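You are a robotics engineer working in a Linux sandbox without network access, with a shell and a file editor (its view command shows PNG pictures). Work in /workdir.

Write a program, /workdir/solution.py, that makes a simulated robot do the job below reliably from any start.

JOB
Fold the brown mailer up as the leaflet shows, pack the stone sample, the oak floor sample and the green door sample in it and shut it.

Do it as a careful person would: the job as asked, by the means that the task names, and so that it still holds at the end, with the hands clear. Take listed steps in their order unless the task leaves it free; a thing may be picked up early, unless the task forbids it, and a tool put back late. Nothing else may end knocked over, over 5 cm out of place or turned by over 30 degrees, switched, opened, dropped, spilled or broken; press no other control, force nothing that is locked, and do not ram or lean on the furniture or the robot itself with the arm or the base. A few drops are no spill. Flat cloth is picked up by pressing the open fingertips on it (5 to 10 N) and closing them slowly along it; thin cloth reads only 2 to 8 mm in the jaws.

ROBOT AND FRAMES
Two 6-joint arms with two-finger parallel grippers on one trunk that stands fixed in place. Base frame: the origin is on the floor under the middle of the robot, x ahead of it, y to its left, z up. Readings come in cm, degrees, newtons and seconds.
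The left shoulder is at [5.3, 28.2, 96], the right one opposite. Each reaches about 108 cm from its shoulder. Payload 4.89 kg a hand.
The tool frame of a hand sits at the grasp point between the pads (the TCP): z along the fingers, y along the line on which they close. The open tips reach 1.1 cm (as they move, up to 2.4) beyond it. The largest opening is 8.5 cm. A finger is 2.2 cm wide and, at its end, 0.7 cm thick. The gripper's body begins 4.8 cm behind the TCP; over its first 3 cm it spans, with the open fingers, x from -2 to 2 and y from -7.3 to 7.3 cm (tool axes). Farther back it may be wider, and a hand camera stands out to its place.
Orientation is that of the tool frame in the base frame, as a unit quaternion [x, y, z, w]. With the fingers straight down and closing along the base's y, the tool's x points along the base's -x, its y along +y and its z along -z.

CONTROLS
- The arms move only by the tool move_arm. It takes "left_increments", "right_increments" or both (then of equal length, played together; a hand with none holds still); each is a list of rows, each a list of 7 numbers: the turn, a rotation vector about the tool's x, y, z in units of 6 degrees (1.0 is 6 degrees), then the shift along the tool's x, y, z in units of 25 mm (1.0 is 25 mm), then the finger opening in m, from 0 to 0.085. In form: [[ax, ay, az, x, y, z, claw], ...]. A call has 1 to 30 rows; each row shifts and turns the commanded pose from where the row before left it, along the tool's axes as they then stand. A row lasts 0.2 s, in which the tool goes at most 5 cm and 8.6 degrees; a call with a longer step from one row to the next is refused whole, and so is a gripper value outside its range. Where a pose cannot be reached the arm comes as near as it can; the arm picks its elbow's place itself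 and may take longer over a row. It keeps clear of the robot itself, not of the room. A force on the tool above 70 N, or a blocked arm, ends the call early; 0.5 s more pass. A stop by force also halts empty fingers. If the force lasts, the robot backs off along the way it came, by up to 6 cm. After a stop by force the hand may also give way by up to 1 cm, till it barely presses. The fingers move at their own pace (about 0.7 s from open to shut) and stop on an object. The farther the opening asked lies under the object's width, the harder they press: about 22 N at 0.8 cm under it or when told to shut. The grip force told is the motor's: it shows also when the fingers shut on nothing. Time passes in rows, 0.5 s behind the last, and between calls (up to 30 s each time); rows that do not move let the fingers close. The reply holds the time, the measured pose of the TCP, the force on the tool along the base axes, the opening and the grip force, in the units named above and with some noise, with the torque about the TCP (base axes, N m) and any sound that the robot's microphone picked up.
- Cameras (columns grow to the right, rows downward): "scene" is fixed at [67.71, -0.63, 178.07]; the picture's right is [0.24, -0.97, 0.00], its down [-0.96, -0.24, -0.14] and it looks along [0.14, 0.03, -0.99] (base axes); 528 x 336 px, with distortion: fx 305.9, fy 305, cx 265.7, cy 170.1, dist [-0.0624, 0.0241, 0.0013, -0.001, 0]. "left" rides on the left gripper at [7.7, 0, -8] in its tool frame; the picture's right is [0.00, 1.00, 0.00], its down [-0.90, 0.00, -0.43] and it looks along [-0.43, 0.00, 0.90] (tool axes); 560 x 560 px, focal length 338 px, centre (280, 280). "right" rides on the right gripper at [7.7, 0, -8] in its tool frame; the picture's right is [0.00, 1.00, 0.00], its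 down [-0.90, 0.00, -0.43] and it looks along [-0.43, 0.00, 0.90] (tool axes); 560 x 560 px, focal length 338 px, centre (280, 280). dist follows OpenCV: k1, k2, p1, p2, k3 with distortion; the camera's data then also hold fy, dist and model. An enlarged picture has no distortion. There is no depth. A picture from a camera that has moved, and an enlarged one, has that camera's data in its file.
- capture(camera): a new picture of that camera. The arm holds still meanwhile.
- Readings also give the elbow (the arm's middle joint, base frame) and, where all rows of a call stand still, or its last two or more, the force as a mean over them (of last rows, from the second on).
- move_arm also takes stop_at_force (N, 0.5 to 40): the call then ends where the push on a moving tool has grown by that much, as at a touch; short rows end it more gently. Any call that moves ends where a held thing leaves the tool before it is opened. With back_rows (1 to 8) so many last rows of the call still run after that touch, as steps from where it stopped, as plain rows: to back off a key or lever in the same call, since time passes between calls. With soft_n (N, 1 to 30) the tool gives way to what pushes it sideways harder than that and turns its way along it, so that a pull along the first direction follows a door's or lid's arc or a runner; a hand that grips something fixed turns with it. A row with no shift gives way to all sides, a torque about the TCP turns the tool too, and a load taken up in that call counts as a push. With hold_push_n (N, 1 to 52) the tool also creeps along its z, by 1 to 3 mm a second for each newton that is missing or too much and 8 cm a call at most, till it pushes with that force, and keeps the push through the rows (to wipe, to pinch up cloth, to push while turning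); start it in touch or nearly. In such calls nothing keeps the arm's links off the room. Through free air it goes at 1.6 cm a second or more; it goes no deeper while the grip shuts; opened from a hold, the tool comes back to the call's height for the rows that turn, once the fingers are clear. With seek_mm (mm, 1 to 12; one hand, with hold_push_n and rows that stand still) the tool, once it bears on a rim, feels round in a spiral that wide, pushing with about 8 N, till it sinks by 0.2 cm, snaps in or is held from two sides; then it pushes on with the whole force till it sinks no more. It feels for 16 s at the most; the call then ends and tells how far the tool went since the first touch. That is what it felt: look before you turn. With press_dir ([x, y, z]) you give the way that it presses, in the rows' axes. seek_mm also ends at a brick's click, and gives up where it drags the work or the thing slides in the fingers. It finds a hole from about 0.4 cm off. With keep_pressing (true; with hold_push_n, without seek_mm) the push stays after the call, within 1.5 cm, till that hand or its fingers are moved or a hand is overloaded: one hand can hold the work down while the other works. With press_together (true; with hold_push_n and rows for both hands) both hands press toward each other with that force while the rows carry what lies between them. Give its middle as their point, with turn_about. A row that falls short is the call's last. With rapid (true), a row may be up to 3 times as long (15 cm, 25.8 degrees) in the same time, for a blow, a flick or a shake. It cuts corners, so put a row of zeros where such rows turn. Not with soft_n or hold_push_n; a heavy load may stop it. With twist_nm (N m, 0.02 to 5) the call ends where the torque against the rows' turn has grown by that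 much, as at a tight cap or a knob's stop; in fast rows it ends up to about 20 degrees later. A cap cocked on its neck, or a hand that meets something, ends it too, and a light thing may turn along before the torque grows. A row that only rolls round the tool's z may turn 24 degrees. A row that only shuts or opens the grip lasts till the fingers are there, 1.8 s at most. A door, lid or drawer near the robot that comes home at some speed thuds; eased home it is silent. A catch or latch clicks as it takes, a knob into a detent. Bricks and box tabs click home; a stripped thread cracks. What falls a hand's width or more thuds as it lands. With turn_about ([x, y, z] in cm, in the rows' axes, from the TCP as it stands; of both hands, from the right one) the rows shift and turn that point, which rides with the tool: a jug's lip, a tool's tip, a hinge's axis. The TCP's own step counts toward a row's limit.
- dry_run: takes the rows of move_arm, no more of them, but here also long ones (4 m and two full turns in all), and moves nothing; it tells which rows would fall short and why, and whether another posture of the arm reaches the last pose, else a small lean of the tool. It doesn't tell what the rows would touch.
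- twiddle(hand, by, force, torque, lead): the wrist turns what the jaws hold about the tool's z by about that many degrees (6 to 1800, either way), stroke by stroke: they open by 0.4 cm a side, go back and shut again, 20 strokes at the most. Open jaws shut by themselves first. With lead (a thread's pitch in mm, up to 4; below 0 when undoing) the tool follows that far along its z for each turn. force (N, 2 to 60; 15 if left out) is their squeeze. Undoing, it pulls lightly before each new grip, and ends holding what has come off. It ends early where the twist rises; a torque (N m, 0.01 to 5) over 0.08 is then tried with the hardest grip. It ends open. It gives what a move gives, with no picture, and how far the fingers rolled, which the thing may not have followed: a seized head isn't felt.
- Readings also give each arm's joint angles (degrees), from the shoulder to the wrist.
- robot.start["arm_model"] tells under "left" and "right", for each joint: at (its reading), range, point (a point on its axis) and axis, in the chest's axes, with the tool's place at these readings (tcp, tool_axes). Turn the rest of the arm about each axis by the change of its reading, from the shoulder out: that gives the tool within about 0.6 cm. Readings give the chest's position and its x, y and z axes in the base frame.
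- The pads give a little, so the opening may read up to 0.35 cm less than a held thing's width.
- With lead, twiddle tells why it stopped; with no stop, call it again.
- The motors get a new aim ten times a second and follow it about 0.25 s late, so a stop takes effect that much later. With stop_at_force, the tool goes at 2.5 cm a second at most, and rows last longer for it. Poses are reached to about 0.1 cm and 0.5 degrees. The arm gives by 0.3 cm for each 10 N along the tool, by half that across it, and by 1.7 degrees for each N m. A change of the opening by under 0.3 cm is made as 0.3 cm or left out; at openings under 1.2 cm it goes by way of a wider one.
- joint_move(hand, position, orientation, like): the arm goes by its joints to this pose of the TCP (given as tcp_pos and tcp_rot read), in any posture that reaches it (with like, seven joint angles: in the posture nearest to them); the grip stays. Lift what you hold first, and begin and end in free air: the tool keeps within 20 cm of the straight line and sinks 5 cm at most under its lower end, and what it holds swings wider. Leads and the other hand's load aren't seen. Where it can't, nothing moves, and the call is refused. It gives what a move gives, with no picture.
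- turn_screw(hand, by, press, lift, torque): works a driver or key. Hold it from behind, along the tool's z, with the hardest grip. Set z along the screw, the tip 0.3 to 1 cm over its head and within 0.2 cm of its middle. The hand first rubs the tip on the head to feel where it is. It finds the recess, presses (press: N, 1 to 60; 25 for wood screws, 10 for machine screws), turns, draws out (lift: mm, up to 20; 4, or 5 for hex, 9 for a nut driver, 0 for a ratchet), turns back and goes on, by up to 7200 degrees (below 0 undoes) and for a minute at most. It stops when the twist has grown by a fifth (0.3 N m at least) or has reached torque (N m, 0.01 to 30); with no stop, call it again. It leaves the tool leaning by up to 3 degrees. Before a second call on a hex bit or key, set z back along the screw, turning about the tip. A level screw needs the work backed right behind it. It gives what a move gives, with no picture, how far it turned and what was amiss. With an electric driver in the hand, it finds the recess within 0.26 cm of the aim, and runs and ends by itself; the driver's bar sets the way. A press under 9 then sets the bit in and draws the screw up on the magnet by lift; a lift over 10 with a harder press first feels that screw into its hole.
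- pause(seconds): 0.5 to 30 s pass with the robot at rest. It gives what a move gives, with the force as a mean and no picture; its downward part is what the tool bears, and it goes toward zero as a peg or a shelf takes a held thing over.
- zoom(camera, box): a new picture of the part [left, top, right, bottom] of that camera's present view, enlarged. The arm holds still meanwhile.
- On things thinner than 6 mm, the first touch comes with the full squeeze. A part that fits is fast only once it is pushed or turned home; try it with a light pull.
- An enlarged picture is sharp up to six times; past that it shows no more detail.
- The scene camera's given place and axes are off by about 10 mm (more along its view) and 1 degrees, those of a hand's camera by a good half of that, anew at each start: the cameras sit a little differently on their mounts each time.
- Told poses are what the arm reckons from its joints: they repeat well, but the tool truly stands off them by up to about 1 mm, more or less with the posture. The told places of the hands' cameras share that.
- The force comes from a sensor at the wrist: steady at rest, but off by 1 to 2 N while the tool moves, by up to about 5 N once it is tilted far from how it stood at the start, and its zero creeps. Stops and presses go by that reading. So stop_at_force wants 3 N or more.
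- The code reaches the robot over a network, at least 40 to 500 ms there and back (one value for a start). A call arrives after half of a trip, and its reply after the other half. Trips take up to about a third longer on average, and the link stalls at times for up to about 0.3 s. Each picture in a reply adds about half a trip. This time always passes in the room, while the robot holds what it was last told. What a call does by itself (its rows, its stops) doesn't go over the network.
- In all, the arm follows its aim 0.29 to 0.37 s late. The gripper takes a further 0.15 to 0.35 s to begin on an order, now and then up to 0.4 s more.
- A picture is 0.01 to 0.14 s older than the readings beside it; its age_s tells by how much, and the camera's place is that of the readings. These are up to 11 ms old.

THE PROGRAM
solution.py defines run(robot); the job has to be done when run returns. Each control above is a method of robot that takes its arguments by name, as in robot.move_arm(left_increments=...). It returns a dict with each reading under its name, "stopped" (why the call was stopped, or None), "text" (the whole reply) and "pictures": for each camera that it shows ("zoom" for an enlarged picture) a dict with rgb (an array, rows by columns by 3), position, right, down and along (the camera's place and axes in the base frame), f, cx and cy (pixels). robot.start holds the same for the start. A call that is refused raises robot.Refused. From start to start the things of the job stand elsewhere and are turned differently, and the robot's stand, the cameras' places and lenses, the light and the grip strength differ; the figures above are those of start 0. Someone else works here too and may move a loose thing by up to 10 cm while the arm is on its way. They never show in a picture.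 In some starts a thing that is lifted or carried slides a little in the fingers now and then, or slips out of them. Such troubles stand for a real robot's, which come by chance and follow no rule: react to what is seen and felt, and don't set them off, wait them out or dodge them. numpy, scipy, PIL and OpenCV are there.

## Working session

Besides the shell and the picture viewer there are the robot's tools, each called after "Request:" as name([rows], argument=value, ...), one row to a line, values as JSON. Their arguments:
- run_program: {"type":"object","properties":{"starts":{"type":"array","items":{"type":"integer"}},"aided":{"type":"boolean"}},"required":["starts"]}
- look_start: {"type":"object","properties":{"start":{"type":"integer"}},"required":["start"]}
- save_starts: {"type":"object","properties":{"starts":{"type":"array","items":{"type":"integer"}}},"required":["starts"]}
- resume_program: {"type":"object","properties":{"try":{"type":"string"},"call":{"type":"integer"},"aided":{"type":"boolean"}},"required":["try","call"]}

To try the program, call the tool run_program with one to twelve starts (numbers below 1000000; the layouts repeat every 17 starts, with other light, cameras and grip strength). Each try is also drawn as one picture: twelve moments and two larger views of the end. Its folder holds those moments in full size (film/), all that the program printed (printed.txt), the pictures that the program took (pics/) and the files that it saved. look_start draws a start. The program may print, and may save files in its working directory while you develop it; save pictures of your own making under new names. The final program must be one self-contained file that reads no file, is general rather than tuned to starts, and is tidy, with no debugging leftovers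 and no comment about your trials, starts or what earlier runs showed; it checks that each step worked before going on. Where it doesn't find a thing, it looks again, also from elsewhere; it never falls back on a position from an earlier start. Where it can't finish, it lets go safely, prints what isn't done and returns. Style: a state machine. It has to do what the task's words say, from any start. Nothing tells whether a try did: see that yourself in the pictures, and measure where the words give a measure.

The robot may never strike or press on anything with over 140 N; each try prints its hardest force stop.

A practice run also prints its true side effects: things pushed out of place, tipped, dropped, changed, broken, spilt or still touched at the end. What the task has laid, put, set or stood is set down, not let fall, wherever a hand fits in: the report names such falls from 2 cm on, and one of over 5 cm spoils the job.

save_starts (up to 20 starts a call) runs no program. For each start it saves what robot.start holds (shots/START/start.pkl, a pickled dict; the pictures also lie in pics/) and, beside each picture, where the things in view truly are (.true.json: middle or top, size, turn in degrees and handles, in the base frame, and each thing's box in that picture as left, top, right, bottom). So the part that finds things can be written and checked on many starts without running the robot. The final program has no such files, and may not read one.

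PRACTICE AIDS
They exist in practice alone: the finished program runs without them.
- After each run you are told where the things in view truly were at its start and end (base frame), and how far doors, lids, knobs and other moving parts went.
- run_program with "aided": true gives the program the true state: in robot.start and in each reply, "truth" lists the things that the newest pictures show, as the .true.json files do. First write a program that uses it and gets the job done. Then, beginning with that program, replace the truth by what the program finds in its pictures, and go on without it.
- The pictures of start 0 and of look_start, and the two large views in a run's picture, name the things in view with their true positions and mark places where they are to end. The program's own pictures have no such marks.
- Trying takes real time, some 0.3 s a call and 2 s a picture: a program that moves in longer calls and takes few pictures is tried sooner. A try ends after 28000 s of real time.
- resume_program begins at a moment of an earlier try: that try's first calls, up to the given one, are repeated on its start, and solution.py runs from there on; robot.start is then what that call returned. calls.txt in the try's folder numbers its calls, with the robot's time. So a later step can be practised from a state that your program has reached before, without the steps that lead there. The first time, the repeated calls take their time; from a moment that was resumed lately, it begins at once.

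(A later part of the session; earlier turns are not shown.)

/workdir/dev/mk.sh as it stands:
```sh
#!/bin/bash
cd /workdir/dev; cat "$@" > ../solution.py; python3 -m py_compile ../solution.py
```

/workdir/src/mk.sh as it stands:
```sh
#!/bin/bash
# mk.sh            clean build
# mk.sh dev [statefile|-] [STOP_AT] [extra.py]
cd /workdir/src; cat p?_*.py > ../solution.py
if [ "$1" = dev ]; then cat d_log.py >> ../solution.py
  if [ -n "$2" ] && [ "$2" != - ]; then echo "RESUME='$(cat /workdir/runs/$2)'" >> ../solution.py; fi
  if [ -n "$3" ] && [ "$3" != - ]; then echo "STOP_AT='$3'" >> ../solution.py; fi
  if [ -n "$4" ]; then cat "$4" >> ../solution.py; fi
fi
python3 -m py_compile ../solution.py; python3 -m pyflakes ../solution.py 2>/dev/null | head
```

```bash
cd /workdir; cat src/p5_job.py
```

```text
# ----------------------------------------------------------------------------------------- the job

class Job:
    """The state machine. Each state looks, acts, checks and returns the state that comes next.

    A state that meets trouble lets go of everything and begins again.
    """

    TRIES = 5

    def __init__(self, robot):
        self.arms, self.eyes = Arms(robot), Eyes(robot)
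        self.box, self.folds = None, {}
        self.samples, self.load = {}, None
        self.ears_in, self.walls_locked, self.packed = [], [], []
        self.is_shut = False

    def run(self, state=None):
        state, failures = state or self.survey, Counter()
        while state:
            try:
                state = state()
            except Trouble as trouble:
                print(f'{state.__name__}: {trouble}')
                failures[state] += 1
                self.let_go()
                if failures[state] >= self.TRIES:
                    break
        self.report()

    def report(self):
        left = [] if len(self.walls_locked) == 2 else ['fold the mailer up']
        left += [f'pack the {name}' for name in SAMPLES if name not in self.packed]
        left += [] if self.is_shut else ['shut the mailer']
        print('Not done: ' + ', '.join(left) if left else 'The mailer is folded, packed and shut.')

    def let_go(self):
        """Puts a held sample back, opens the jaws and draws both hands away."""
        arms = self.arms
        with suppress(Trouble):
            self.put_back()
        for hand in HANDS:
            with suppress(Trouble):
                arms.resync(hand)
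                if arms.width(hand) > CARD / 2:
                    arms.grip(hand, min(arms.width(hand) + 2.5, 8.5), rows=4)
                if arms.tip(hand)[2] < self.eyes.height + 28:
                    clear = arms.aim[hand].backed(9)
                    arms.move({hand: [clear, clear.raised(max(0, self.eyes.height + 28 - clear.point[2]))]},
                              step=2.5, loaded=True)
        if self.eyes.table:
            with suppress(Trouble):
                self.rest(*HANDS)

    # -- places

    def on_table(self, x, y, yaw=0):
        table = self.eyes.table.frame
        return Frame(table.point([x, y, 0]), table.yaw + yaw)

    def edge_place(self):
        """Where one end of both long walls juts out over the table's edge."""
        return self.on_table(5.2, 1, 180)

    def turning_place(self, yaw):
        return Frame(self.on_table(11, -5).origin - rotation(Z, yaw) @ BLANK_MIDDLE, yaw)

    def work_place(self):
        """Where the front wall faces the robot and both hands get to every side."""
        return self.on_table(max(6.8, 67 - self.eyes.table.frame.origin[0]), 3, -90)

    def rest(self, *hands):
        """Takes the hands out of the way, to where their cameras see the mailer from the sides."""
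        middle = Frame(self.on_table(8, 0).origin, 0)
        poses = {hand: peek(middle, 108 if hand == 'left' else -108, 32.5, 36, 32) for hand in hands}
        ways = {hand: [pose] for hand, pose in poses.items()
                if np.linalg.norm(self.arms.pose(hand).point - pose.point) > 1}
        if ways:
            self.arms.move(ways, step=5, turn=8.5)

    # -- looking

    def look(self, *other_shapes, hands=HANDS):
        """Finds the mailer anew, in the shape that it should have or in one of the others."""
        self.rest(*hands)
        seen = self.eyes.mailer(self.box, (self.folds, *other_shapes), hands)
        if seen.support < 40:
            raise Trouble('the mailer is not to be seen')
        self.box, self.folds = seen.frame, seen.folds
        return self.box

    def confirm_place(self, free_hands=(), held_folds=()):
        """Makes sure that the mailer did not move while a hand was on its way to it."""
        seen = self.eyes.mailer(self.box, [{**self.folds, **dict(held_folds)}], free_hands)
        if not seen.frame.near(self.box, 0.9, 3.5):
            self.box = seen.frame
            raise Trouble('the mailer has moved')

    def still_shows(self, folds):
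        """Whether the last look found card where it would be only if those folds applied."""
        return self.eyes.shows(self.box, {**self.folds, **folds}, self.folds) > 0.5

    def spot_samples(self, camera):
        seen = self.eyes.samples(self.eyes.view(camera), self.box, self.folds)
        return {name: place for name, place in seen.items() if name not in self.packed}

    def find_sample(self, name):
        """Looks from above, then with the hands' cameras from one place after another."""
        self.rest(*HANDS)
        seen = self.spot_samples('scene')
        for x, y in ((8, 36), (8, -36), (22, 28), (22, -28), (-4, 44), (-4, -44), (6, 12), (6, -12)):
            if name in seen:
                break
            hand = 'left' if y > 0 else 'right'
            self.arms.move({hand: [self.on_table(x, y).hand(38 * Z, *leaning(10, 180), 8.5)]})
            seen.update(self.spot_samples(hand))
            self.rest(hand)
        self.samples.update(seen)
        if name not in seen:
            raise Trouble(f'the {name} is not to be seen')
        return seen[name]

    # -- handling samples

    def pick(self, name):
        """Takes a sample across its width and lifts it a little. Returns the hand."""
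        arms, place = self.arms, self.find_sample(name)
        hand = 'left' if place.origin[1] > 0 else 'right'
        for drawn in range(4):
            if arms.reaches(hand, over_sample(place, 13)):
                break
            if drawn == 3:
                raise Trouble(f'the {name} is out of reach')
            place = self.draw_near(name, hand)
        arms.move({hand: [over_sample(place, 26, 8.5).moved(min(0, 82 - place.origin[0]) * X),
                          over_sample(place, 11, 8.5)]})
        place = self.sight(name, hand, place, 3)
        arms.move({hand: [over_sample(place, 3.4, 7.8)]}, step=3)
        arms.feel({hand: [over_sample(place, 0.45, 7.8)]})
        arms.grip(hand, 0)
        if abs(arms.width(hand) - SAMPLES[name][1]) > 0.4:
            raise Trouble(f'the {name} was missed')
        self.load = name, hand
        arms.move({hand: [over_sample(place, 3.2)]}, step=2)
        return hand

    def sight(self, name, hand, place, tolerance):
        """The place of a sample as the hand above it sees it."""
        seen = self.spot_samples(hand).get(name)
        if seen is None or np.linalg.norm(seen.origin - place.origin) > tolerance:
            raise Trouble(f'the {name} is not where it was')
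        self.samples[name] = Frame(seen.origin, place.yaw + wrap(seen.yaw - place.yaw, 180))
        return self.samples[name]

    def draw_near(self, name, hand):
        """Presses a slanted finger on a far sample and draws it toward the robot."""
        arms, place = self.arms, Frame(self.samples[name].origin, 0)
        shift = self.free_spot(name, self.work_area()).origin - place.origin
        top = place.finger(SAMPLES[name][2] * Z, Z, *leaning(33, 180))
        arms.move({hand: [top.raised(24).moved(-10 * X), top.raised(3)]}, step=3)
        if not arms.move({hand: [top.raised(-0.7)]}, step=0.5, touch=True, stop_at_force=4):
            raise Trouble(f'the {name} was missed')
        arms.press([hand], 7)
        arms.move({hand: [arms.aim[hand].moved(shift)]}, step=1.2, loaded=True, **arms.pressing([hand], 7))
        arms.lift_off([hand], 24)
        return self.find_sample(name)

    def set_down(self, place, level):
        """Lowers the held sample until it bears, and lets go. Returns the height of its underside."""
        arms, (_, hand) = self.arms, self.load
        arms.feel({hand: [over_sample(place, level + 2)]})
        if not arms.move({hand: [over_sample(place, 0)]}, step=0.3, touch=True, stop_at_force=4):
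            raise Trouble('the sample found nothing to rest on')
        height = arms.tip(hand)[2] - self.eyes.height
        arms.move({hand: [arms.pose(hand).opened(6.6)] * 3})
        self.load = None
        arms.move({hand: [arms.aim[hand].raised(14 - height)]})
        return height - 0.45

    def put_back(self):
        if self.load and self.arms.width(self.load[1]) > 1:
            name, hand = self.load
            place, height = self.samples[name], max(3.2, self.arms.tip(hand)[2] - self.eyes.height + 3)
            self.arms.resync(hand)
            self.arms.move({hand: [self.arms.aim[hand].raised(max(0, 10 - height) + 3),
                                   over_sample(place, max(10, height))]}, step=2.5, loaded=True)
            self.set_down(place, 0)
        self.load = None

    # -- states

    def survey(self):
        """Finds the table and the blank, and corrects the cameras by looking at it from all round."""
        arms, eyes = self.arms, self.eyes
        arms.move({hand: [arms.pose(hand).raised(6).opened(0)] for hand in HANDS})
        self.box = eyes.first_look().frame
        x, y, _ = eyes.table.frame.local(self.box.point(BLANK_MIDDLE))
        middle, views = self.on_table(min(x, 14, 75 - eyes.table.frame.origin[0]), np.clip(y, -6, 6)), []
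        for left, right in ((170, -65), (65, -170)):
            arms.move({'left': [peek(middle, left, 14, 30, 5)], 'right': [peek(middle, right, 14, 30, 5)]})
            views += [eyes.view(hand) for hand in HANDS]
        self.rest(*HANDS)
        views += [eyes.view(camera) for camera in ('scene', *HANDS)]
        seen = eyes.calibrate(views, self.box)
        if seen.support < 500:
            raise Trouble('the blank is not clearly seen')
        self.box = seen.frame
        return self.clear_table

    def work_area(self):
        """Outlines of the room that the mailer and the hands need at the work place."""
        work = self.work_place()
        return [work.rectangle(-27, 27, -7, 7), work.rectangle(-20, 20, -12, 24)]

    def swept_area(self):
        """Outlines of all the places where the mailer will pass on its way to the work place."""
        edge, work = self.edge_place(), self.work_place()
        first, turn = self.turning_place(self.box.yaw), wrap(edge.yaw - self.box.yaw)
        polygons = self.work_area()
        for share in np.linspace(0, 1, 15):
            for frame in (self.box.toward(first, share), self.turning_place(self.box.yaw + share * turn),
                          self.turning_place(edge.yaw).toward(edge, share)):
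                polygons += outlines(frame, {})
            polygons += outlines(edge.toward(work, share), CREASED)
        return polygons

    def free_spot(self, name, area):
        """The nearest place for a sample that is clear of the area and of the other samples."""
        grid, origin = Table.GRID, self.samples[name].origin
        points = grid.points(self.eyes.height)
        free = (~grid.cover(area, 8.5) & self.eyes.table.holds(points, 8) & (points[..., 0] < 86)
                & (points[..., 1] * origin[1] > 0) & (np.abs(points[..., 1]) < 52))
        for other in self.samples.keys() - {name}:
            free &= np.linalg.norm(points - self.samples[other].origin, axis=-1) > 13.5
        if not free.any():
            raise Trouble(f'there is no room for the {name}')
        return Frame(min(points[free], key=lambda point: np.linalg.norm(point - origin)), 0)

    def clear_table(self):
        """Sets aside a sample that lies in the mailer's way, until none does."""
        self.look()
        self.samples = {}
        for name in SAMPLES:
            if name not in self.samples:
                self.find_sample(name)
        area = self.swept_area()
        taken = Table.GRID.cover(area, 2)
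        for name, (length, width, _) in SAMPLES.items():
            outline = self.samples[name].rectangle(-length / 2, length / 2, -width / 2, width / 2)
            if (taken & Table.GRID.cover([outline])).any():
                spot = self.free_spot(name, area)
                hand = self.pick(name)
                self.arms.move({hand: [over_sample(spot, 3.2)]}, step=3)
                self.set_down(spot, 0)
                return self.clear_table
        return self.align

    def align(self):
        """Slides and turns the blank under two fingers until it lies at the table's edge."""
        goal = self.edge_place()
        for _ in range(10):
            box = self.look()
            if self.at_edge():
                return self.back_wall
            turn = wrap(goal.yaw - box.yaw)
            target = goal if abs(turn) < 20 else self.turning_place(box.yaw)
            shift = target.point(BLANK_MIDDLE) - box.point(BLANK_MIDDLE)
            self.slide(shift, 0 if np.linalg.norm(shift) > (9 if target is goal else 4) else turn)
        raise Trouble('the blank does not come to lie at the edge')

    def at_edge(self, leeway=1.0):
        goal = self.edge_place()
        return goal.near(self.box, 2.5 * leeway, 3.5 * leeway) and abs(goal.local(self.box.origin)[0]) < 0.45 * leeway

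    def slide(self, shift, turn):
        arms, middle = self.arms, self.box.point(BLANK_MIDDLE)
        sweep = np.clip(1.25 * turn + 2 * np.sign(turn), -60, 60)
        ahead, aside = (0, 11) if turn else (-4.5, 9.8)
        ahead = max(ahead, 3 - self.eyes.table.frame.local(middle + shift)[0])

        def fingers(shares, height):
            frames = [Frame(middle + 1.05 * share * shift, sweep * (share - 0.5)) for share in shares]
            return {hand: [upright(frame, [ahead, side * aside, height], -X) for frame in frames]
                    for hand, side in (('left', 1), ('right', -1))}

        arms.move(fingers([0], 18), step=5)
        arms.move(fingers([0], 3))
        arms.feel(fingers([0], 0.7))
        arms.press(HANDS, 18)
        arms.move(fingers(np.linspace(0, 1, 7)[1:], 0.7), step=1.2, loaded=True, hold_push_n=18)
        arms.lift_off(HANDS, 12)
        yaw = self.box.yaw + sweep / 1.25
        self.box = Frame(middle + shift - rotation(Z, yaw) @ BLANK_MIDDLE, yaw)

    def back_wall(self):
        """Lifts the lid by its jutting wing and creases the back wall far enough to stay upright."""
        arms, box = self.arms, self.look({}, LIFTED, CREASED)
        flat = self.folds.get('back wall', 0) < 40
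        if flat and not self.at_edge(1.5):
            self.folds = {}
            return self.align
        arms.move({'left': [hold_base(box, 14), hold_base(box, 3)]})
        arms.feel({'left': [hold_base(box, 0.7)]})
        arms.press(['left'], 35)
        self.confirm_place(['right'])
        if flat:
            below = box.hand([15, 24.5, -2], *leaning(40, 65))
            arms.move({'right': [below.raised(14), below.raised(7)]})
            arms.feel({'right': [below]})
            arms.feel({'right': [under_wing(box, 0, 0.8)]})
            arms.move({'right': [under_wing(box, angle) for angle in range(0, 136, 15)]}, step=2)
            arms.wait(1.5)
            arms.move({'right': [under_wing(box, angle) for angle in (110, 85, 60, 42)]}, step=3)
        else:
            arms.move({'right': [under_wing(box, 42).backed(14), under_wing(box, 42)]})
        arms.move({'right': [behind_back_wall(box, 45, 7.9, 9, 62, 62), raising_back_wall(box, 55)]}, step=2)
        arms.move({'right': [raising_back_wall(box, angle) for angle in (60, 75, 90, 105, 120, 132)]}, step=1.5)
        for angle in (135, 145, 155, 163, 170, 176):
            arms.move({'right': [creasing_back_wall(box, angle)]}, step=0.8, turn=5, loaded=True)
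            if np.linalg.norm(arms.force('right')) > 40:
                break
        arms.wait(4)
        arms.move({'right': [creasing_back_wall(box, angle) for angle in (160, 140, 120)]
                   + [raising_back_wall(box, angle) for angle in (100, 85, 70)]}, step=1, loaded=True)
        arms.move({'right': [box.hand([5, 21, 10], *leaning(25, 75)), box.hand([5, 26, 26], *leaning(25, 75))]})
        arms.lift_off(['left'], 9)
        arms.move({'left': [box.hand([2, -16, 24], *leaning(30, -90))]})
        self.folds = CREASED
        self.look({}, LIFTED)
        if self.folds.get('back wall', 0) < 80:
            raise Trouble('the back wall does not stay up')
        return self.front_wall

    def front_wall(self):
        """Folds the front wall up by its jutting end and carries the mailer by it to the work place."""
        arms, box, work = self.arms, self.look(), self.work_place()

        def pinch(frame, angle, lift=0.2):
            return pinch_front_wall(frame, 7.9, angle, 22, lift)

        if self.eyes.table.frame.local(box.point([7.9, -9, 0]))[0] > -1.7:
            raise Trouble('the front wall does not jut out')
        astride = pinch(box, 12, -0.9).opened(4)
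        arms.move({'left': [box.hand([6, -16, 14], *leaning(45, -75), 4), astride.backed(5.5).raised(9),
                            astride.backed(5.5)]})
        arms.feel({'left': [astride]})
        arms.move({'left': [pinch(box, 12, 0.1)]})
        arms.wait(0.6)
        self.confirm_card('left')
        self.confirm_place(['right'])
        arms.move({'left': [pinch(box, angle) for angle in (25, 40, 55, 70, 90)]}, turn=6)
        self.carry('left', work)
        arms.move({'left': [pinch(work, 110)] * 8})
        loose = pinch(work, 62, 0.1)
        arms.move({'left': [pinch(work, 90, 0.1), loose] + [loose.opened(4)] * 4 + [loose.opened(4).backed(9)]})
        self.folds = {**self.folds, 'front wall': 58}
        return self.ears

    def carry(self, hand, goal):
        """Slides the mailer over the table by the wall that the hand holds."""
        hold, start = self.arms.aim[hand], self.box
        self.arms.move({hand: [hold.carried(start, start.toward(goal, share))
                               for share in np.linspace(0, 1, 10)[1:]]}, step=2, turn=6)
        self.box = goal

    def confirm_card(self, hand, layers=1):
        if abs(self.arms.width(hand) - layers * CARD) > 0.08 + 0.08 * layers:
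            raise Trouble(f'the {hand} hand does not hold the card')

    def take_front_wall(self, side):
        """The hand of the other side holds the front wall upright, with the mailer at the work place."""
        arms, hand, work = self.arms, SIDES[-side], self.work_place()
        astride = hold_front_wall(self.box, side, self.folds['front wall']).opened(5)
        arms.move({hand: [astride.backed(11), astride.backed(4.5)]})
        arms.feel({hand: [astride]})
        arms.grip(hand, 0)
        self.confirm_card(hand)
        arms.move({hand: [hold_front_wall(self.box, side)]}, turn=6)
        self.confirm_place([SIDES[side]], {'front wall': 90})
        if not self.box.near(work, 2.5, 6):
            self.carry(hand, work)
        return self.box

    def leave_front_wall(self, side, angle):
        hold = hold_front_wall(self.box, side, angle)
        self.arms.move({SIDES[-side]: [hold] + [hold.opened(3.5)] * 4 + [hold.opened(3.5).backed(12)]})

    def ears(self):
        """Folds the two ears of one side right over, so that they stay in."""
        side = next(side for side in SIDES if side not in self.ears_in)
        arms, hand = self.arms, SIDES[side]
        self.look()
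        box = self.take_front_wall(side)
        for end, first, last in ((1, -50, 166), (-1, 0, 172)):
            ready, clear = on_ear(box, side, end, first, 2.2), on_ear(box, side, end, 90, 1)
            arms.move({hand: [ready.backed(14), ready.backed(6)]})
            arms.feel({hand: [ready]})
            arms.move({hand: [on_ear(box, side, end, angle) for angle in np.linspace(first, last, 9)]},
                      step=1.5)
            arms.wait(2)
            arms.move({hand: [on_ear(box, side, end, 140), on_ear(box, side, end, 110), clear,
                              clear.backed(10)]}, step=3)
        self.rest(hand)
        self.leave_front_wall(side, 65)
        self.folds = {**self.folds, **ear_folds(side, 92, 97)}
        self.look()
        if self.still_shows(ear_folds(side, -43, 97)) or self.still_shows(ear_folds(side, 92, 0)):
            raise Trouble(f'a {hand} ear has not stayed in')
        self.ears_in.append(side)
        return self.side_wall if len(self.ears_in) == 2 else self.ears

    def right_back_wall(self, side):
        """Pulls the back wall upright by its ear, whose corner would else stand in the side wall's way."""
        arms, box, hand = self.arms, self.box, SIDES[side]
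        astride = upright(box, [9.4 * side, 2.9, 3.8], opening=3.5)
        arms.move({hand: [astride.moved(14 * Z + 5 * side * box.axes[:, 0]), astride.raised(4)]})
        arms.feel({hand: [astride]})
        arms.grip(hand, 0)
        self.confirm_card(hand)
        pulled = astride.turned(box.point([0, BASE_Y, 0]), box.axes[:, 0],
                                np.clip(91 - self.folds['back wall'], 3, 14))
        arms.move({hand: [pulled.opened(0)] * 4 + [pulled] * 4 + [pulled.raised(5)]}, step=1, turn=3)

    def roll_flat_flap(self, side):
        """Tips the mailer to get a finger under its side flap, raises that and rolls it over the ears."""
        arms, box, hand, holder = self.arms, self.box, SIDES[side], SIDES[-side]

        def tipped(angle):
            return hold_front_wall(box, side).turned(box.point([-side * BASE_X, 0, 0]), box.axes[:, 1],
                                                     -side * angle)

        if not self.walls_locked:
            self.right_back_wall(side)
        outside = beside(box, side, 26, 3.5, 40, 0)
        arms.move({hand: [outside.raised(12), outside], holder: [tipped(0), tipped(12)]})
        arms.move({hand: [under_side_flap(box, side, 22)]}, step=2)
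        arms.move({hand: [under_side_flap(box, side, angle) for angle in (35, 50, 60)],
                   holder: [tipped(6), tipped(0)]}, step=2)
        arms.move({hand: [under_side_flap(box, side, angle, 5) for angle in (60, 60, 70, 80, 90)]}, step=2)
        arms.move({hand: [rolling_inner_wall(box, side, angle) for angle in range(15, 91, 15)]}, step=1)

    def roll_sprung_flap(self, side):
        """Strokes a side wall that has sprung open back over the ears."""
        arms, box, hand = self.arms, self.box, SIDES[side]
        arms.move({hand: [beside(box, side, x, z, 0, 5) for x, z in ((16, 18), (14, 9), (13, 7.8))]})
        arms.move({hand: [beside(box, side, x, z, 0, 5) for x, z in ((11.3, 7.2), (8, 6.9), (5.1, 6.9))]}, step=0.7)

    def pinch_walls(self, side):
        """Swings the inner wall down against the ears; rising a little eases its tabs over the base."""
        arms, box, hand = self.arms, self.box, SIDES[side]

        def astride(x, z, opening):
            return upright(box, [side * x, 0, z], opening=opening)

        arms.move({hand: [beside(box, side, 5, 3.2, 0, 5)]}, step=1)
        arms.move({hand: [astride(8.5, 2.2, 3.5)] * 3 + [astride(8.5, 1.5, 3.5)]}, step=1)
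        for rise in (0.3, 0.6, 0.9):
            arms.move({hand: [astride(9.1, 1.5, 2.4)] * 3}, step=1)
            arms.move({hand: [astride(9.48, 1.5 + rise * share, 0) for share in np.linspace(0, 1, 6)]})
            if arms.width(hand) < 3.6 * CARD:
                break
        self.confirm_card(hand, 3)
        arms.move({hand: [astride(9.48, 1.6, 4)] * 4 + [astride(9.48, WALL + 3, 4)]})

    def side_wall(self):
        """Raises one side wall, rolls its inner wall over the ears and presses the tabs home."""
        side = next(side for side in SIDES if side not in self.walls_locked)
        arms, hand = self.arms, SIDES[side]
        flat, sprung = side_wall_folds(side, 0, 0, 0), side_wall_folds(side, 43, 50, 50)
        self.folds = {**self.folds, **flat}
        self.look({**self.folds, **sprung})
        box = self.take_front_wall(side)
        if self.folds[f'{hand} outer wall']:
            self.roll_sprung_flap(side)
        else:
            self.roll_flat_flap(side)
        self.pinch_walls(side)
        arms.grip(hand, 0)
        arms.move({hand: [upright(box, [side * 9.48, 0, WALL + 1])]}, step=1)
        arms.press([hand], 26, rows=7, keep=False)
        arms.lift_off([hand], 6)
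        arms.move({hand: [upright(box, [side * 20, -4, 18])]})
        self.rest(hand)
        self.leave_front_wall(side, 90)
        loose = self.folds
        self.folds = {**loose, **side_wall_folds(side, 90, 90, 90), **ear_folds(side, 90, 90),
                      'front wall': 90, 'back wall': 90}
        self.look({**loose, **sprung})
        if self.folds[f'{hand} outer wall'] < 90 or self.still_shows(sprung):
            self.folds = loose
            raise Trouble(f'the {hand} wall has sprung open')
        self.walls_locked.append(side)
        return self.pack if len(self.walls_locked) == 2 else self.side_wall

    def settle(self):
        """Finds the folded mailer and brings it back to the work place if it has left it."""
        if not self.look().near(self.work_place(), 3.5, 9):
            self.take_front_wall(1)
            self.leave_front_wall(1, 90)
            self.look()
        return self.box

    def pack(self):
        """Lays the next sample in the middle of the box, on top of those that are in."""
        arms, box = self.arms, self.settle()
        name = next(name for name in SAMPLES if name not in self.packed)
        hand = self.pick(name)
        side = 1 if hand == 'right' else -1

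        def across(x, height):
            return over_sample(Frame(box.point([x * side, 0.3, 0]), box.yaw + 90), height)

        arms.move({hand: [across(23, 3.2), across(17, 3.2), across(16, 8.6), across(0, 8.6)]}, step=3)
        self.confirm_place([SIDES[-side]])
        self.set_down(Frame(box.point([0, 0.3, 0]), box.yaw + 90),
                      CARD + sum(SAMPLES[below][2] for below in self.packed))
        arms.move({hand: [upright(box, [18 * side, -5, 18], opening=5)]})
        self.packed.append(name)
        del self.samples[name]
        return self.shut if len(self.packed) == len(SAMPLES) else self.pack

    FORK = ((0, 4.1, 0.6), (2, 4.1, 0.5), (2.6, 3, 0.3), (3, 1.6, 0.1))

    def fold_wing(self, side):
        """Bends the held wing forward, then squeezes it flat against the lid and keeps hold."""
        arms, box, hand = self.arms, self.box, SIDES[side]
        arms.move({hand: [pinch_wing(box, side, angle) for angle in range(20, 121, 20)]}, turn=7)
        arms.wait(1)
        loose = pinch_wing(box, side, 62)
        arms.move({hand: [pinch_wing(box, side, 100), pinch_wing(box, side, 80), loose] + [loose.opened(4)] * 3
                   + [loose.opened(4).backed(6.3), pinch_wing(box, side, 30).opened(4.1).backed(7.8),
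                      fork_lid(box, side, -5.5, 4.1, 0.6)]})
        arms.move({hand: [fork_lid(box, side, *self.FORK[0])]}, step=1.5)
        arms.move({hand: [fork_lid(box, side, *stage) for stage in self.FORK[1:]]}, step=0.7)
        arms.move({hand: [hold_lid(box, side)]})
        arms.wait(1.5)
        self.confirm_card(hand, 2.5)

    def shut(self):
        """Folds the wings and the tuck flap and shuts the lid with all three inside the walls."""
        arms, box = self.arms, self.settle()
        wings = {hand: pinch_wing(box, side, 0) for side, hand in SIDES.items()}
        arms.move({hand: [pose.opened(8.5).backed(9).raised(4), pose.opened(8.5).backed(7), pose.opened(8.5)]
                   for hand, pose in wings.items()})
        arms.move({hand: [pose] for hand, pose in wings.items()})
        for hand in HANDS:
            self.confirm_card(hand)
        self.confirm_place()
        self.fold_wing(-1)
        self.fold_wing(1)
        clear = fork_lid(box, 1, -4, 4.1, 0.6)
        arms.move({'right': [fork_lid(box, 1, *stage) for stage in self.FORK[:0:-1]] + [clear]}, step=1.5)
        arms.move({'right': [upright(box, [20, -2, 26])]})
        arms.move({'left': [hold_lid(box, -1, rise) for rise in range(100, 44, -11)]}, step=1.5)
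        arms.move({'right': [on_tuck(box, 45, 0, 4.3, 3).raised(4), on_tuck(box, 45, 0, 4.3, 2)]})
        stages = ((45, 0, 4.3), (45, 25, 4.3), (45, 50, 4.3), (44, 70, 4.3), (42, 92, 4.3), (38, 122, 4.1),
                  (32, 126, 3.9), (27, 127, 3.7), (21, 122, 3.1))
        for part in (stages[:6], stages[6:]):
            arms.move({'right': [on_tuck(box, *stage) for stage in part],
                       'left': [hold_lid(box, -1, stage[0]) for stage in part]}, step=1.2)
        away = on_tuck(box, *stages[-1], 2)
        arms.move({'right': [away, away.raised(5), on_lid(box, 21, 1.5), on_lid(box, 21)]}, step=2)
        arms.move({'left': [fork_lid(box, -1, 3, 1.4, 0.6, 21)] * 3 + [fork_lid(box, -1, -4, 1.4, 0.6, 21)]},
                  step=1.5)
        arms.move({'right': [on_lid(box, rise) for rise in (12, 4, 0)]}, step=0.7)
        arms.press(['right'], 12, rows=5, keep=False)
        arms.lift_off(['right'], 10)
        arms.move({'left': [fork_lid(box, -1, -8, 1.4, 0.6, 21).raised(10)]})
        self.folds = {**self.folds, 'back wall': 90, 'lid': 91, 'tuck flap': 89, **both('lid wing', 100)}
        self.look()
        if self.still_shows({'lid': 55, 'tuck flap': 50}):
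            raise Trouble('the lid has sprung open')
        self.is_shut = True
        return None


def run(robot):
    Job(robot).run()
```

```bash
cd /workdir; cat src/p3_vision.py; cat src/d_log.py; cat dev/lg
```

```text
# ------------------------------------------------------------------------------------------ vision

class Grid:
    """A map of a rectangle of the floor plan, with x down its rows and y along its columns."""

    def __init__(self, low, high, cell):
        self.low, self.cell = np.array(low, float), cell
        axes = [np.arange(start, end, cell) for start, end in zip(low, high)]
        self.places = np.stack(np.meshgrid(*axes, indexing='ij'), -1)
        self.shape = self.places.shape[:2]

    def points(self, height):
        return np.dstack([self.places, np.full(self.shape, height)])

    def cover(self, polygons, margin=0.0):
        return fill(self.shape, [(polygon[:, 1::-1] - self.low[::-1]) / self.cell
                                 for polygon in polygons], margin / self.cell)


def fill(shape, polygons, margin=0.0):
    """The mask of the polygons (given as columns and rows), grown by a margin."""
    mask = np.zeros(shape, np.uint8)
    for polygon in polygons:
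        cv2.fillPoly(mask, [np.round(np.clip(polygon, -1e4, 1e4) * 16).astype(np.int32)], 1, shift=4)
    return cv2.distanceTransform(1 - mask, cv2.DIST_L2, 5) <= margin if margin else mask > 0


def sample(image, pixels, outside=np.nan):
    return cv2.remap(image, pixels.astype(np.float32), None, cv2.INTER_LINEAR,
                     borderMode=cv2.BORDER_CONSTANT, borderValue=outside)


class View:
    """A picture, with its colours measured against the blue of the table."""

    CARD_WARMTH = 0.22

    def __init__(self, camera, picture, mounts):
        self.camera, self.mounts = camera, mounts
        self.told_place = np.array(picture['position'], float)
        self.told_axes = np.column_stack([picture[axis] for axis in ('right', 'down', 'along')])
        self.focal = np.array([picture['f'], picture.get('fy') or picture['f']])
        self.centre = np.array([picture['cx'], picture['cy']])
        self.lens = np.zeros(5) if picture.get('dist') is None else np.array(picture['dist'])
        red, green, blue = cv2.split(cv2.GaussianBlur(np.float32(picture['rgb']), (0, 0), 0.7))
        light = red + green + blue + 10
        warmth, greenness = (red - blue) / light, (green - (red + blue) / 2) / light
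        lit = light > 0.5 * np.median(light)
        level = np.percentile(warmth[lit], 8)
        for _ in range(6):
            table = lit & (np.abs(warmth - level) < 0.035)
            level = np.median(warmth[table])
        self.light = light / np.median(light[table])
        self.warmth = (warmth - level) / self.CARD_WARMTH
        self.greenness = (greenness - np.median(greenness[table])) / self.CARD_WARMTH
        self.table = np.float32((np.hypot(self.warmth, self.greenness) < 0.25) & (self.light > 0.25))
        self.card = np.float32((self.warmth > 0.7) & (self.greenness < 0.3) & (self.light > 0.15))

    def stance(self):
        """Place and axes of the camera, corrected for how it sits on its mount."""
        mount = self.mounts[self.camera]
        return (self.told_place + self.told_axes @ mount[3:],
                self.told_axes @ Rotation.from_rotvec(mount[:3], degrees=True).as_matrix())

    def project(self, points):
        place, axes = self.stance()
        seen = (points - place) @ axes
        x, y = np.moveaxis(seen[..., :2] / np.maximum(seen[..., 2:], 1), -1, 0)
        k1, k2, p1, p2, k3 = self.lens
        r2 = np.minimum(x * x + y * y, 2)
        radial = 1 + r2 * (k1 + r2 * (k2 + r2 * k3))
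        return self.centre + self.focal * np.stack(
            [x * radial + 2 * p1 * x * y + p2 * (r2 + 2 * x * x),
             y * radial + 2 * p2 * x * y + p1 * (r2 + 2 * y * y)], -1)

    def shadow(self, points, height):
        """Where the points seem to lie on a level plane."""
        place, _ = self.stance()
        return place + (points - place) * ((height - place[2]) / (points[:, 2:] - place[2]))

    def plan(self, image, grid, height):
        return sample(image, self.project(grid.points(height)), 0)

    def silhouette(self, polygons, margin=0.0):
        return fill(self.light.shape, [self.project(polygon) for polygon in polygons], margin)

    def borders(self, pixels, normals, span):
        """How far along its normal the nearest change from card to table lies from each pixel."""
        steps = np.arange(-span - 4, span + 5)
        tracks = pixels[:, None] + steps[:, None] * normals[:, None]
        card, table = (sample(mask, tracks, 0) > 0.5 for mask in (self.card, self.table))
        warmth = np.nan_to_num(sample(self.warmth, tracks))
        at = np.arange(4, len(steps) - 4)
        fits = card[:, at - 2] & card[:, at - 3] & table[:, at + 3] & table[:, at + 4]
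        middle = (warmth[:, at - 2] + warmth[:, at + 3]) / 2
        above, below = warmth[:, at] - middle, middle - warmth[:, at + 1]
        fits &= (above >= 0) & (below > 0)
        offsets = np.where(fits, steps[at] + above / np.maximum(above + below, 1e-6), np.inf)
        return offsets[np.arange(len(pixels)), np.abs(offsets).argmin(1)]


def rim_points(spacing=0.7):
    """Points along the outline of every panel: panel names, places and directions of the rim."""
    names, points, directions = [], [], []
    for name, panel in PANELS.items():
        for start, end in zip(panel.outline, np.roll(panel.outline, -1, 0)):
            count = int(np.linalg.norm(end - start) / spacing)
            for share in (np.arange(count) + 0.5) / max(count, 1):
                names.append(list(PANELS).index(name))
                points.append(start + share * (end - start))
                directions.append(unit(end - start))
    return np.array(names), np.array(points), np.array(directions)


RIM_PANEL, RIM_POINT, RIM_DIRECTION = rim_points()
Sighting = namedtuple('Sighting', 'frame folds support')
FOLD_SLACK = {'back wall': 6, 'lid': 8, 'tuck flap': 4, **both('lid wing', 4), **both('back ear', 6)}


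class Fit:
    """Lays the mailer's model onto the borders between card and table in some views.

    It adjusts the mailer's place, the folds named in `slack` and, when calibrating, the height of
    the table and the seats of the cameras on their mounts.
    """

    MOUNT_SLACK = {'scene': [0.8] * 3 + [0.8, 0.8, 1.5],
                   'left': [0.5] * 3 + [0.5] * 3, 'right': [0.5] * 3 + [0.5] * 3}

    def __init__(self, views, frame, folds, slack, calibrate=False):
        self.views, self.folds, self.free = views, dict(folds), list(slack)
        self.mounts = views[0].mounts
        self.cameras = sorted({view.camera for view in views}) if calibrate else []
        self.values = np.array([*frame.origin, frame.yaw, *(folds.get(name, 0) for name in slack),
                                *(v for camera in self.cameras for v in self.mounts[camera])])
        self.slack = np.array([5, 5, 5 if calibrate else 1e-3, 10, *slack.values(),
                               *(v for camera in self.cameras for v in self.MOUNT_SLACK[camera])])
        self.expected = self.values.copy()
        self.expected[4 + len(slack):] = 0

    def adopt(self, values):
        self.frame = Frame(values[:3], values[3])
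        self.folds.update(zip(self.free, values[4:]))
        for camera, mount in zip(self.cameras, values[4 + len(self.free):].reshape(-1, 6)):
            self.mounts[camera] = mount
        turns, shifts = map(np.array, zip(*placements(self.frame, self.folds).values()))
        self.turns = turns[RIM_PANEL]
        self.rim = np.einsum('nij,nj->ni', self.turns, RIM_POINT) + shifts[RIM_PANEL]

    def match(self, view, reach):
        """The rim points on the silhouette, their normals in the picture and where they are seen."""
        pixels = view.project(self.rim)
        along = view.project(self.rim + np.einsum('nij,nj->ni', self.turns, RIM_DIRECTION) / 10) - pixels
        normals = along[:, ::-1] * [1, -1] / (np.linalg.norm(along, axis=1, keepdims=True) + 1e-9)
        mask = np.float32(view.silhouette(outlines(self.frame, self.folds)))
        ahead, behind = (sample(mask, (pixels + way * 2.5 * normals)[None])[0] for way in (1, -1))
        index = np.flatnonzero(np.abs(ahead - behind) > 0.9)
        if not len(index):
            return index, np.zeros((0, 2)), np.zeros(0)
        normals, pixels = normals[index] * np.sign(behind - ahead)[index, None], pixels[index]
        face = view.project(self.rim[index] + self.turns[index, :, 2] * CARD / 2) - pixels
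        scale = view.focal[0] / np.linalg.norm(self.frame.origin - view.told_place)
        offsets = view.borders(pixels, normals, max(3, int(reach * scale)))
        offsets -= np.abs((face * normals).sum(1))
        found = np.isfinite(offsets)
        return index[found], normals[found], ((pixels * normals).sum(1) + offsets)[found]

    def errors(self, values, matches):
        self.adopt(values)
        return np.concatenate([(view.project(self.rim[index]) * normals).sum(1) - seen
                               for view, (index, normals, seen) in zip(self.views, matches)])

    def solve(self, reaches=(2.5, 2, 1.5, 1, 0.7, 0.5, 0.4)):
        for reach in reaches:
            self.adopt(self.values)
            matches = [self.match(view, reach) for view in self.views]
            errors = self.errors(self.values, matches)
            slopes = np.column_stack([(self.errors(self.values + change, matches) - errors) / 0.02
                                      for change in 0.02 * np.eye(len(self.values))]) * self.slack
            start, step = (self.values - self.expected) / self.slack, np.zeros(len(self.values))
            for _ in range(4):
                weights = 0.15 / (1 + ((errors + slopes @ step) / max(1, 2.5 * reach)) ** 2)
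                step = -np.linalg.solve((slopes.T * weights) @ slopes + np.eye(len(step)),
                                        (slopes.T * weights) @ errors + start)
            self.values = self.values + step * self.slack
        close = np.abs(self.errors(self.values, matches)) < 1.5
        return Sighting(self.frame, self.folds, int(close.sum()))


class Table:
    """The table top: a frame on its front edge, with x pointing away from the robot."""

    GRID = Grid((35, -85), (150, 85), 0.5)

    def __init__(self, views, height):
        grid = self.GRID
        plans = [view.plan(view.table, grid, height) > 0.5 for view in views]
        tops = [self.largest(plan) for plan in plans]
        edge = np.vstack([self.front_points(view, top, height) for view, top in zip(views, tops)])
        self.frame = self.front_line(edge, height)
        self.bare = np.any(tops, 0)
        local = self.frame.local(grid.points(height))
        self.bare &= local[..., 0] > 0
        self.depth = np.percentile(local[self.bare, 0], 99.5)
        self.limits = np.percentile(local[self.bare, 1], [0.5, 99.5])

    @staticmethod
    def largest(mask):
        """The large patches of a mask."""
        mask = cv2.morphologyEx(np.uint8(mask), cv2.MORPH_OPEN, np.ones((3, 3), np.uint8))
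        count, labels, stats, _ = cv2.connectedComponentsWithStats(mask)
        if count < 2:
            raise Trouble('the table is not in view')
        areas = stats[1:, cv2.CC_STAT_AREA]
        return np.isin(labels, 1 + np.flatnonzero(areas > 0.25 * areas.max()))

    def front_points(self, view, top, height):
        """Places where the blue top borders on the wooden floor on the robot's side."""
        columns = np.flatnonzero(top.any(0))
        points = self.GRID.points(height)[top.argmax(0)[columns], columns]
        pixels = view.project(points)
        per_cm = view.project(points + X) - pixels
        scale = np.linalg.norm(per_cm, axis=1)
        shifts = view.borders(pixels, per_cm / scale[:, None], 4) / scale
        found = np.isfinite(shifts)
        return points[found] + shifts[found, None] * X

    @staticmethod
    def front_line(points, height):
        if len(points) < 20:
            raise Trouble("the table's edge is not in view")
        x, y = points[:, 0], points[:, 1]
        lines = [(start, slope) for slope in np.arange(-0.3, 0.3, 0.01)
                 for start in np.percentile(x - slope * y, np.arange(5, 100, 10))]
        start, slope = max(lines, key=lambda line: np.sum(np.abs(x - line[0] - line[1] * y) < 0.4))
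        for band in (0.7, 0.4, 0.3):
            near = np.abs(x - start - slope * y) < band
            slope, start = np.polyfit(y[near], x[near], 1)
        return Frame([start, 0, height], -np.degrees(np.arctan(slope)))

    def outline(self):
        return self.frame.rectangle(0, self.depth, *self.limits)

    def holds(self, points, margin=0.0):
        x, y, _ = np.moveaxis(self.frame.local(points), -1, 0)
        return ((x > margin) & (x < self.depth - margin)
                & (y > self.limits[0] + margin) & (y < self.limits[1] - margin))


class Eyes:
    """Finds the table, the mailer and the samples."""

    USUAL_TABLE_HEIGHT = 75.0

    def __init__(self, robot):
        self.robot = robot
        self.mounts = {camera: np.zeros(6) for camera in ('scene', *HANDS)}
        self.height, self.table, self.views = self.USUAL_TABLE_HEIGHT, None, []

    def view(self, camera):
        return View(camera, self.robot.capture(camera=camera)['pictures'][camera], self.mounts)

    def search(self, view, folds, near, turn):
        """The rough place of the mailer, turned by up to `turn` from how it is expected."""
        grid, patch = Grid((25, -85), (150, 85), 1.0), Grid((-34, -34), (34.5, 34.5), 1.0)
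        evidence = (view.plan(view.card, grid, self.height) * self.table.holds(grid.points(self.height))
                    - view.plan(view.table, grid, self.height))
        best = -np.inf, None
        for yaw in near.yaw + np.arange(-turn, turn + 1, 4):
            shadows = [view.shadow(outline, self.height) - near.origin
                       for outline in outlines(Frame(near.origin, yaw), folds)]
            scores = cv2.filter2D(np.float32(evidence), -1, np.float32(patch.cover(shadows)),
                                  borderType=cv2.BORDER_CONSTANT)
            if scores.max() > best[0]:
                place = grid.points(self.height).reshape(-1, 3)[scores.argmax()]
                best = scores.max(), Frame(place, yaw)
        return best[1]

    def first_look(self):
        """The flat blank as the uncorrected scene camera shows it."""
        view = self.view('scene')
        self.table = Table([view], self.height)
        rough = self.search(view, {}, Frame(self.table.frame.point([20, 0, 0]), 0), 180)
        return Fit([view], rough, {}, {}).solve()

    def calibrate(self, views, frame):
        """Corrects the cameras and the table's height, with the flat blank as the pattern."""
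        seen = Fit(views, frame, {}, {}, calibrate=True).solve((4, 3, 2.5, 2, 1.5, 1, 0.7, 0.5, 0.4, 0.4))
        self.height = seen.frame.origin[2]
        self.table = Table([view for view in views if view.camera == 'scene'], self.height)
        return seen

    def mailer(self, near, shapes, hands):
        """The mailer as it is now: the best fitting of its possible shapes, wherever it stands."""
        self.views = [self.view(camera) for camera in ('scene', *hands)]
        sightings = []
        for folds in shapes:
            slack = {name: FOLD_SLACK[name] for name in FOLD_SLACK if name in folds}
            for start in (near, self.search(self.views[0], folds, near, 40)):
                sightings.append(Fit(self.views, start, folds, slack).solve())
        return max(sightings, key=lambda seen: seen.support)

    def shows(self, frame, folds, rather_than):
        """The share of card in the newest views where only the first of two shapes has any."""
        card = table = 0
        for view in self.views:
            area = (view.silhouette(outlines(frame, folds)) & view.silhouette([self.table.outline()])
                    & ~view.silhouette(outlines(frame, rather_than), 4))
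            card, table = card + view.card[area].sum(), table + view.table[area].sum()
        return card / (card + table + 30)

    def samples(self, view, frame, folds):
        """The samples that lie in full view on the table, by name."""
        grid, height = Grid((45, -80), (125, 80), 0.2), self.height + 0.85
        other = np.float32((np.hypot(view.warmth, view.greenness) > 0.27) & (view.light > 0.12)
                           & ~view.silhouette(outlines(frame, folds), 2.5))
        mask = (view.plan(other, grid, height) > 0.5) & self.table.holds(grid.points(height), 0.8)
        mask = cv2.morphologyEx(np.uint8(mask), cv2.MORPH_OPEN, np.ones((7, 7), np.uint8))
        found = {}
        for contour in cv2.findContours(mask, cv2.RETR_EXTERNAL, cv2.CHAIN_APPROX_NONE)[0]:
            corners = cv2.boxPoints(cv2.minAreaRect(contour))[:, ::-1] * grid.cell + grid.low
            short, long = sorted(np.diff(corners[:3], axis=0), key=np.linalg.norm)
            width, length = np.linalg.norm(short), np.linalg.norm(long)
            if not (4 < width < 7.2 and 6.5 < length < 11.5
                    and cv2.contourArea(contour) * grid.cell ** 2 > 0.8 * width * length):
                continue
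            corners = np.column_stack([corners, np.full(4, height)])
            name = self.sample_name(view, view.silhouette([corners]))
            if name and abs(length - SAMPLES[name][0] - 0.6) < 1.6:
                found[name] = Frame([*corners.mean(0)[:2], self.height],
                                    wrap(np.degrees(np.arctan2(long[1], long[0])), 180))
        return found

    @staticmethod
    def sample_name(view, area):
        if not area.any():
            return None
        if np.median(view.greenness[area]) > 0.25:
            return 'green door sample'
        if np.median(view.warmth[area]) > 0.72:
            return 'oak floor sample'
        return 'stone sample' if np.median(view.light[area]) > 1.1 else None
# ===== dev hooks =====
import pickle, traceback, io, base64, zlib
np.set_printoptions(precision=2, suppress=True, linewidth=220)
TRUTH={}; SHOTS=[]; LOG=open('log.txt','w'); STATE=['']; NCALL=[0]; LASTB={}
STOP_AT=None; RESUME=None
def log(*a): print(*a,file=LOG,flush=True)
def note(r):
    for t in r.get('truth') or []: TRUTH[t['name'].replace('brown mailer ','')]=t
    return r
def short(n): return ''.join(w[0].upper() if w in HANDS else w[:2] for w in n.split())
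def brief(): return ' '.join(f"{short(n)}={t['now']:.0f}" for n,t in sorted(TRUTH.items()) if abs(t.get('now',0))>2.5)
def changed():
    out=[]
    for n,t in sorted(TRUTH.items()):
        if 'now' in t:
            if abs(t['now']-LASTB.get(n,0))>1.5: LASTB[n]=t['now']; out.append(f"{short(n)}={t['now']:.0f}")
        elif n in SAMPLES:
            v=np.array([*t['centre'],t['yaw']/10])
            if np.abs(v-LASTB.setdefault(n,v)).max()>.4: LASTB[n]=v; out.append(f"{n[:3]}@{t['centre']}{t['yaw']:.0f}")
    return ' '.join(out)
def vec(v,p=1): return '['+' '.join(f'{x+0:.{p}f}'.replace('-0.0','0').replace('.0','') if p else str(int(round(x))) for x in v)+']'
class Counting:
    def __init__(s,r): s.r=r; s.start=r.start; s.Refused=r.Refused
    def __getattr__(s,n):
        def f(**k):
            NCALL[0]+=1; return note(getattr(s.r,n)(**k))
        return f
def _view(self,camera):
    r=self.robot.capture(camera=camera); p=r['pictures'][camera]
    SHOTS.append(dict(state=STATE[0],camera=camera,call=NCALL[0],truth=dict(TRUTH),picture={**p,'rgb':cv2.imencode('.png',p['rgb'])[1]}))
    return View(camera,p,self.mounts)
Eyes.view=_view
_call=Arms.call
def call(self,control,**kw):
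    _call(self,control,**kw); r=self.reading; J=JOB[0]
    where=[f for f in traceback.extract_stack() if f.name in vars(Job)][-1]
    B=J.box or Frame([0,0,74],0); hs=[h for h in HANDS if h+'_increments' in kw]
    m=TRUTH.get('brown mailer'); d=''
    if m:
        o=B.local(np.array(m['centre']))[:2]; a=wrap(m['yaw']-B.yaw); v=np.array([*o,a/5])
        if np.abs(v-LASTB.get('box',99)).max()>.15: LASTB['box']=v; d=f"box{vec(o)}{a:.0f}"
    log(f"#{NCALL[0]} {r['clock']:.0f}s {where.name[:9]}:{where.lineno}",*[f"{h[0]}{vec(B.local(self.tip(h)))}F{vec(self.force(h)@B.axes,0)}w{self.width(h)}" for h in hs],d,changed(),('STOP:'+r['stopped'].split(': ',1)[-1][:(9 if 'as was asked' in r['stopped'] else 70)]) if r['stopped'] else '',r.get('heard') or '')
Arms.call=call
_mailer=Eyes.mailer
def mailer(self,near,shapes,hands):
    s=_mailer(self,near,shapes,hands); m=TRUTH.get('brown mailer')
    SHOTS[-1]['look']=(near.origin,near.yaw,[dict(f) for f in shapes],list(hands))
    e=f"err {vec(s.frame.origin[:2]-m['centre'][:2])} {wrap(s.frame.yaw-m['yaw']):.1f}" if m else ''
    log('LOOK',STATE[0],len(hands),vec(s.frame.origin[:2]),f'{s.frame.yaw:.1f}',e,'n',s.support,*[f"{short(n)}={v:.0f}"+(f"/{TRUTH[n]['now']:.0f}" if n in TRUTH else '') for n,v in s.folds.items() if (abs(v-TRUTH[n]['now'])>6 if n in TRUTH else n in('lid','back wall'))])
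    return s
Eyes.mailer=mailer
_shows=Eyes.shows
def shows(self,*a,**k):
    v=_shows(self,*a,**k); log('SHOWS',traceback.extract_stack()[-2].name,f'{v:.2f}'); return v
Eyes.shows=shows
_cal=Eyes.calibrate
def cal(self,views,frame):
    s=_cal(self,views,frame); m=TRUTH.get('brown mailer')
    log('CAL',s.frame.origin,round(s.frame.yaw,1),s.support,m and (m['centre'],m['yaw']),'edge',self.table.frame.origin[0].round(2),round(self.table.frame.yaw,1)); return s
Eyes.calibrate=cal
_sam=Eyes.samples
def sam(self,view,*a):
    f=_sam(self,view,*a)
    log('SAMPLES',view.camera,*[f"{n[:3]} {vec(p.origin[:2])}"+(f" err {vec(p.origin[:2]-TRUTH[n]['centre'][:2])} {wrap(p.yaw-TRUTH[n]['yaw'],180):.0f}" if n in TRUTH else '') for n,p in f.items()]); return f
Eyes.samples=sam
JOB=[None]
def flat(o):
    if isinstance(o,Frame): return ('@F',o.origin,o.yaw)
    if isinstance(o,Pose): return ('@P',*o)
    if isinstance(o,Table): return ('@T',flat({k:v for k,v in vars(o).items()}))
    if isinstance(o,dict): return {k:flat(v) for k,v in o.items()}
    return o
def unflat(o):
    if isinstance(o,tuple) and o and isinstance(o[0],str):
        if o[0]=='@F': return Frame(*o[1:])
        if o[0]=='@P': return Pose(*o[1:])
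        if o[0]=='@T': t=Table.__new__(Table); vars(t).update(unflat(o[1])); return t
    if isinstance(o,dict): return {k:unflat(v) for k,v in o.items()}
    return o
def snapshot(J,name):
    d=dict(name=name,n=NCALL[0],job={k:v for k,v in vars(J).items() if k not in('arms','eyes') and not callable(v)},eyes={k:v for k,v in vars(J.eyes).items() if k not in('robot','views')},aim=J.arms.aim,truth=TRUTH)
    open(f'state_{NCALL[0]}.txt','w').write(base64.b64encode(zlib.compress(pickle.dumps(flat(d)))).decode())
def _wrap(name):
    f=getattr(Job,name)
    def g(self):
        STATE[0]=name; log('STATE',name,f'#{NCALL[0]}'); snapshot(self,name)
        if name==STOP_AT: raise SystemExit
        try: return f(self)
        except Trouble as t: log('TROUBLE',t); raise
    g.__name__=name; setattr(Job,name,g)
for _n in [n for n in 'survey clear_table align back_wall front_wall ears side_wall pack shut fetch wings close inspect'.split() if hasattr(Job,n)]: _wrap(_n)
def run(robot):
    note(robot.start); JOB[0]=J=Job(Counting(robot)); first=[]
    if RESUME:
        d=unflat(pickle.loads(zlib.decompress(base64.b64decode(RESUME))))
        vars(J).update(d['job']); vars(J.eyes).update(d['eyes']); J.arms.aim=d['aim']; NCALL[0]=d['n']; TRUTH.update(d['truth']); note(robot.start)
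        first=[getattr(J,d['name'])]
    try: J.run(*first)
    except SystemExit: pass
    finally:
        pickle.dump(dict(shots=SHOTS,mounts=J.eyes.mounts,height=J.eyes.height,table=flat(J.eyes.table)),open('shots.pkl','wb')); log('END',STATE[0],brief())
#!/bin/bash
# lg RUN [from] [to]: lines by call number; without numbers a digest
f=$(ls -d /workdir/runs/$1* | head -1)/log.txt
if [ -z "$2" ]; then grep -E '^(STATE|TROUBLE|END|SHOWS|NOTE)|click|thud|STOP' $f | grep -vE 'SHOWS.* 0.[01].$|set_down.*STOP:the force ?$' | sed -E 's/^(#[0-9]+) .*(click, click|click)$/\1 \2/' | cut -c1-170 | tr '\n' ';' | sed 's/STATE //g'; echo
else awk -v a=$2 -v b=${3:-9999} '/^#/{n=substr($1,2)+0} n>=a&&n<=b' $f | cut -c1-170; fi
```

```bash
cd /workdir; src/mk.sh dev; tail -3 solution.py | cut -c1-150
```

```text
    except SystemExit: pass
    finally:
        pickle.dump(dict(shots=SHOTS,mounts=J.eyes.mounts,height=J.eyes.height,table=flat(J.eyes.table)),open('shots.pkl','wb')); log('END',STATE[0],b
```

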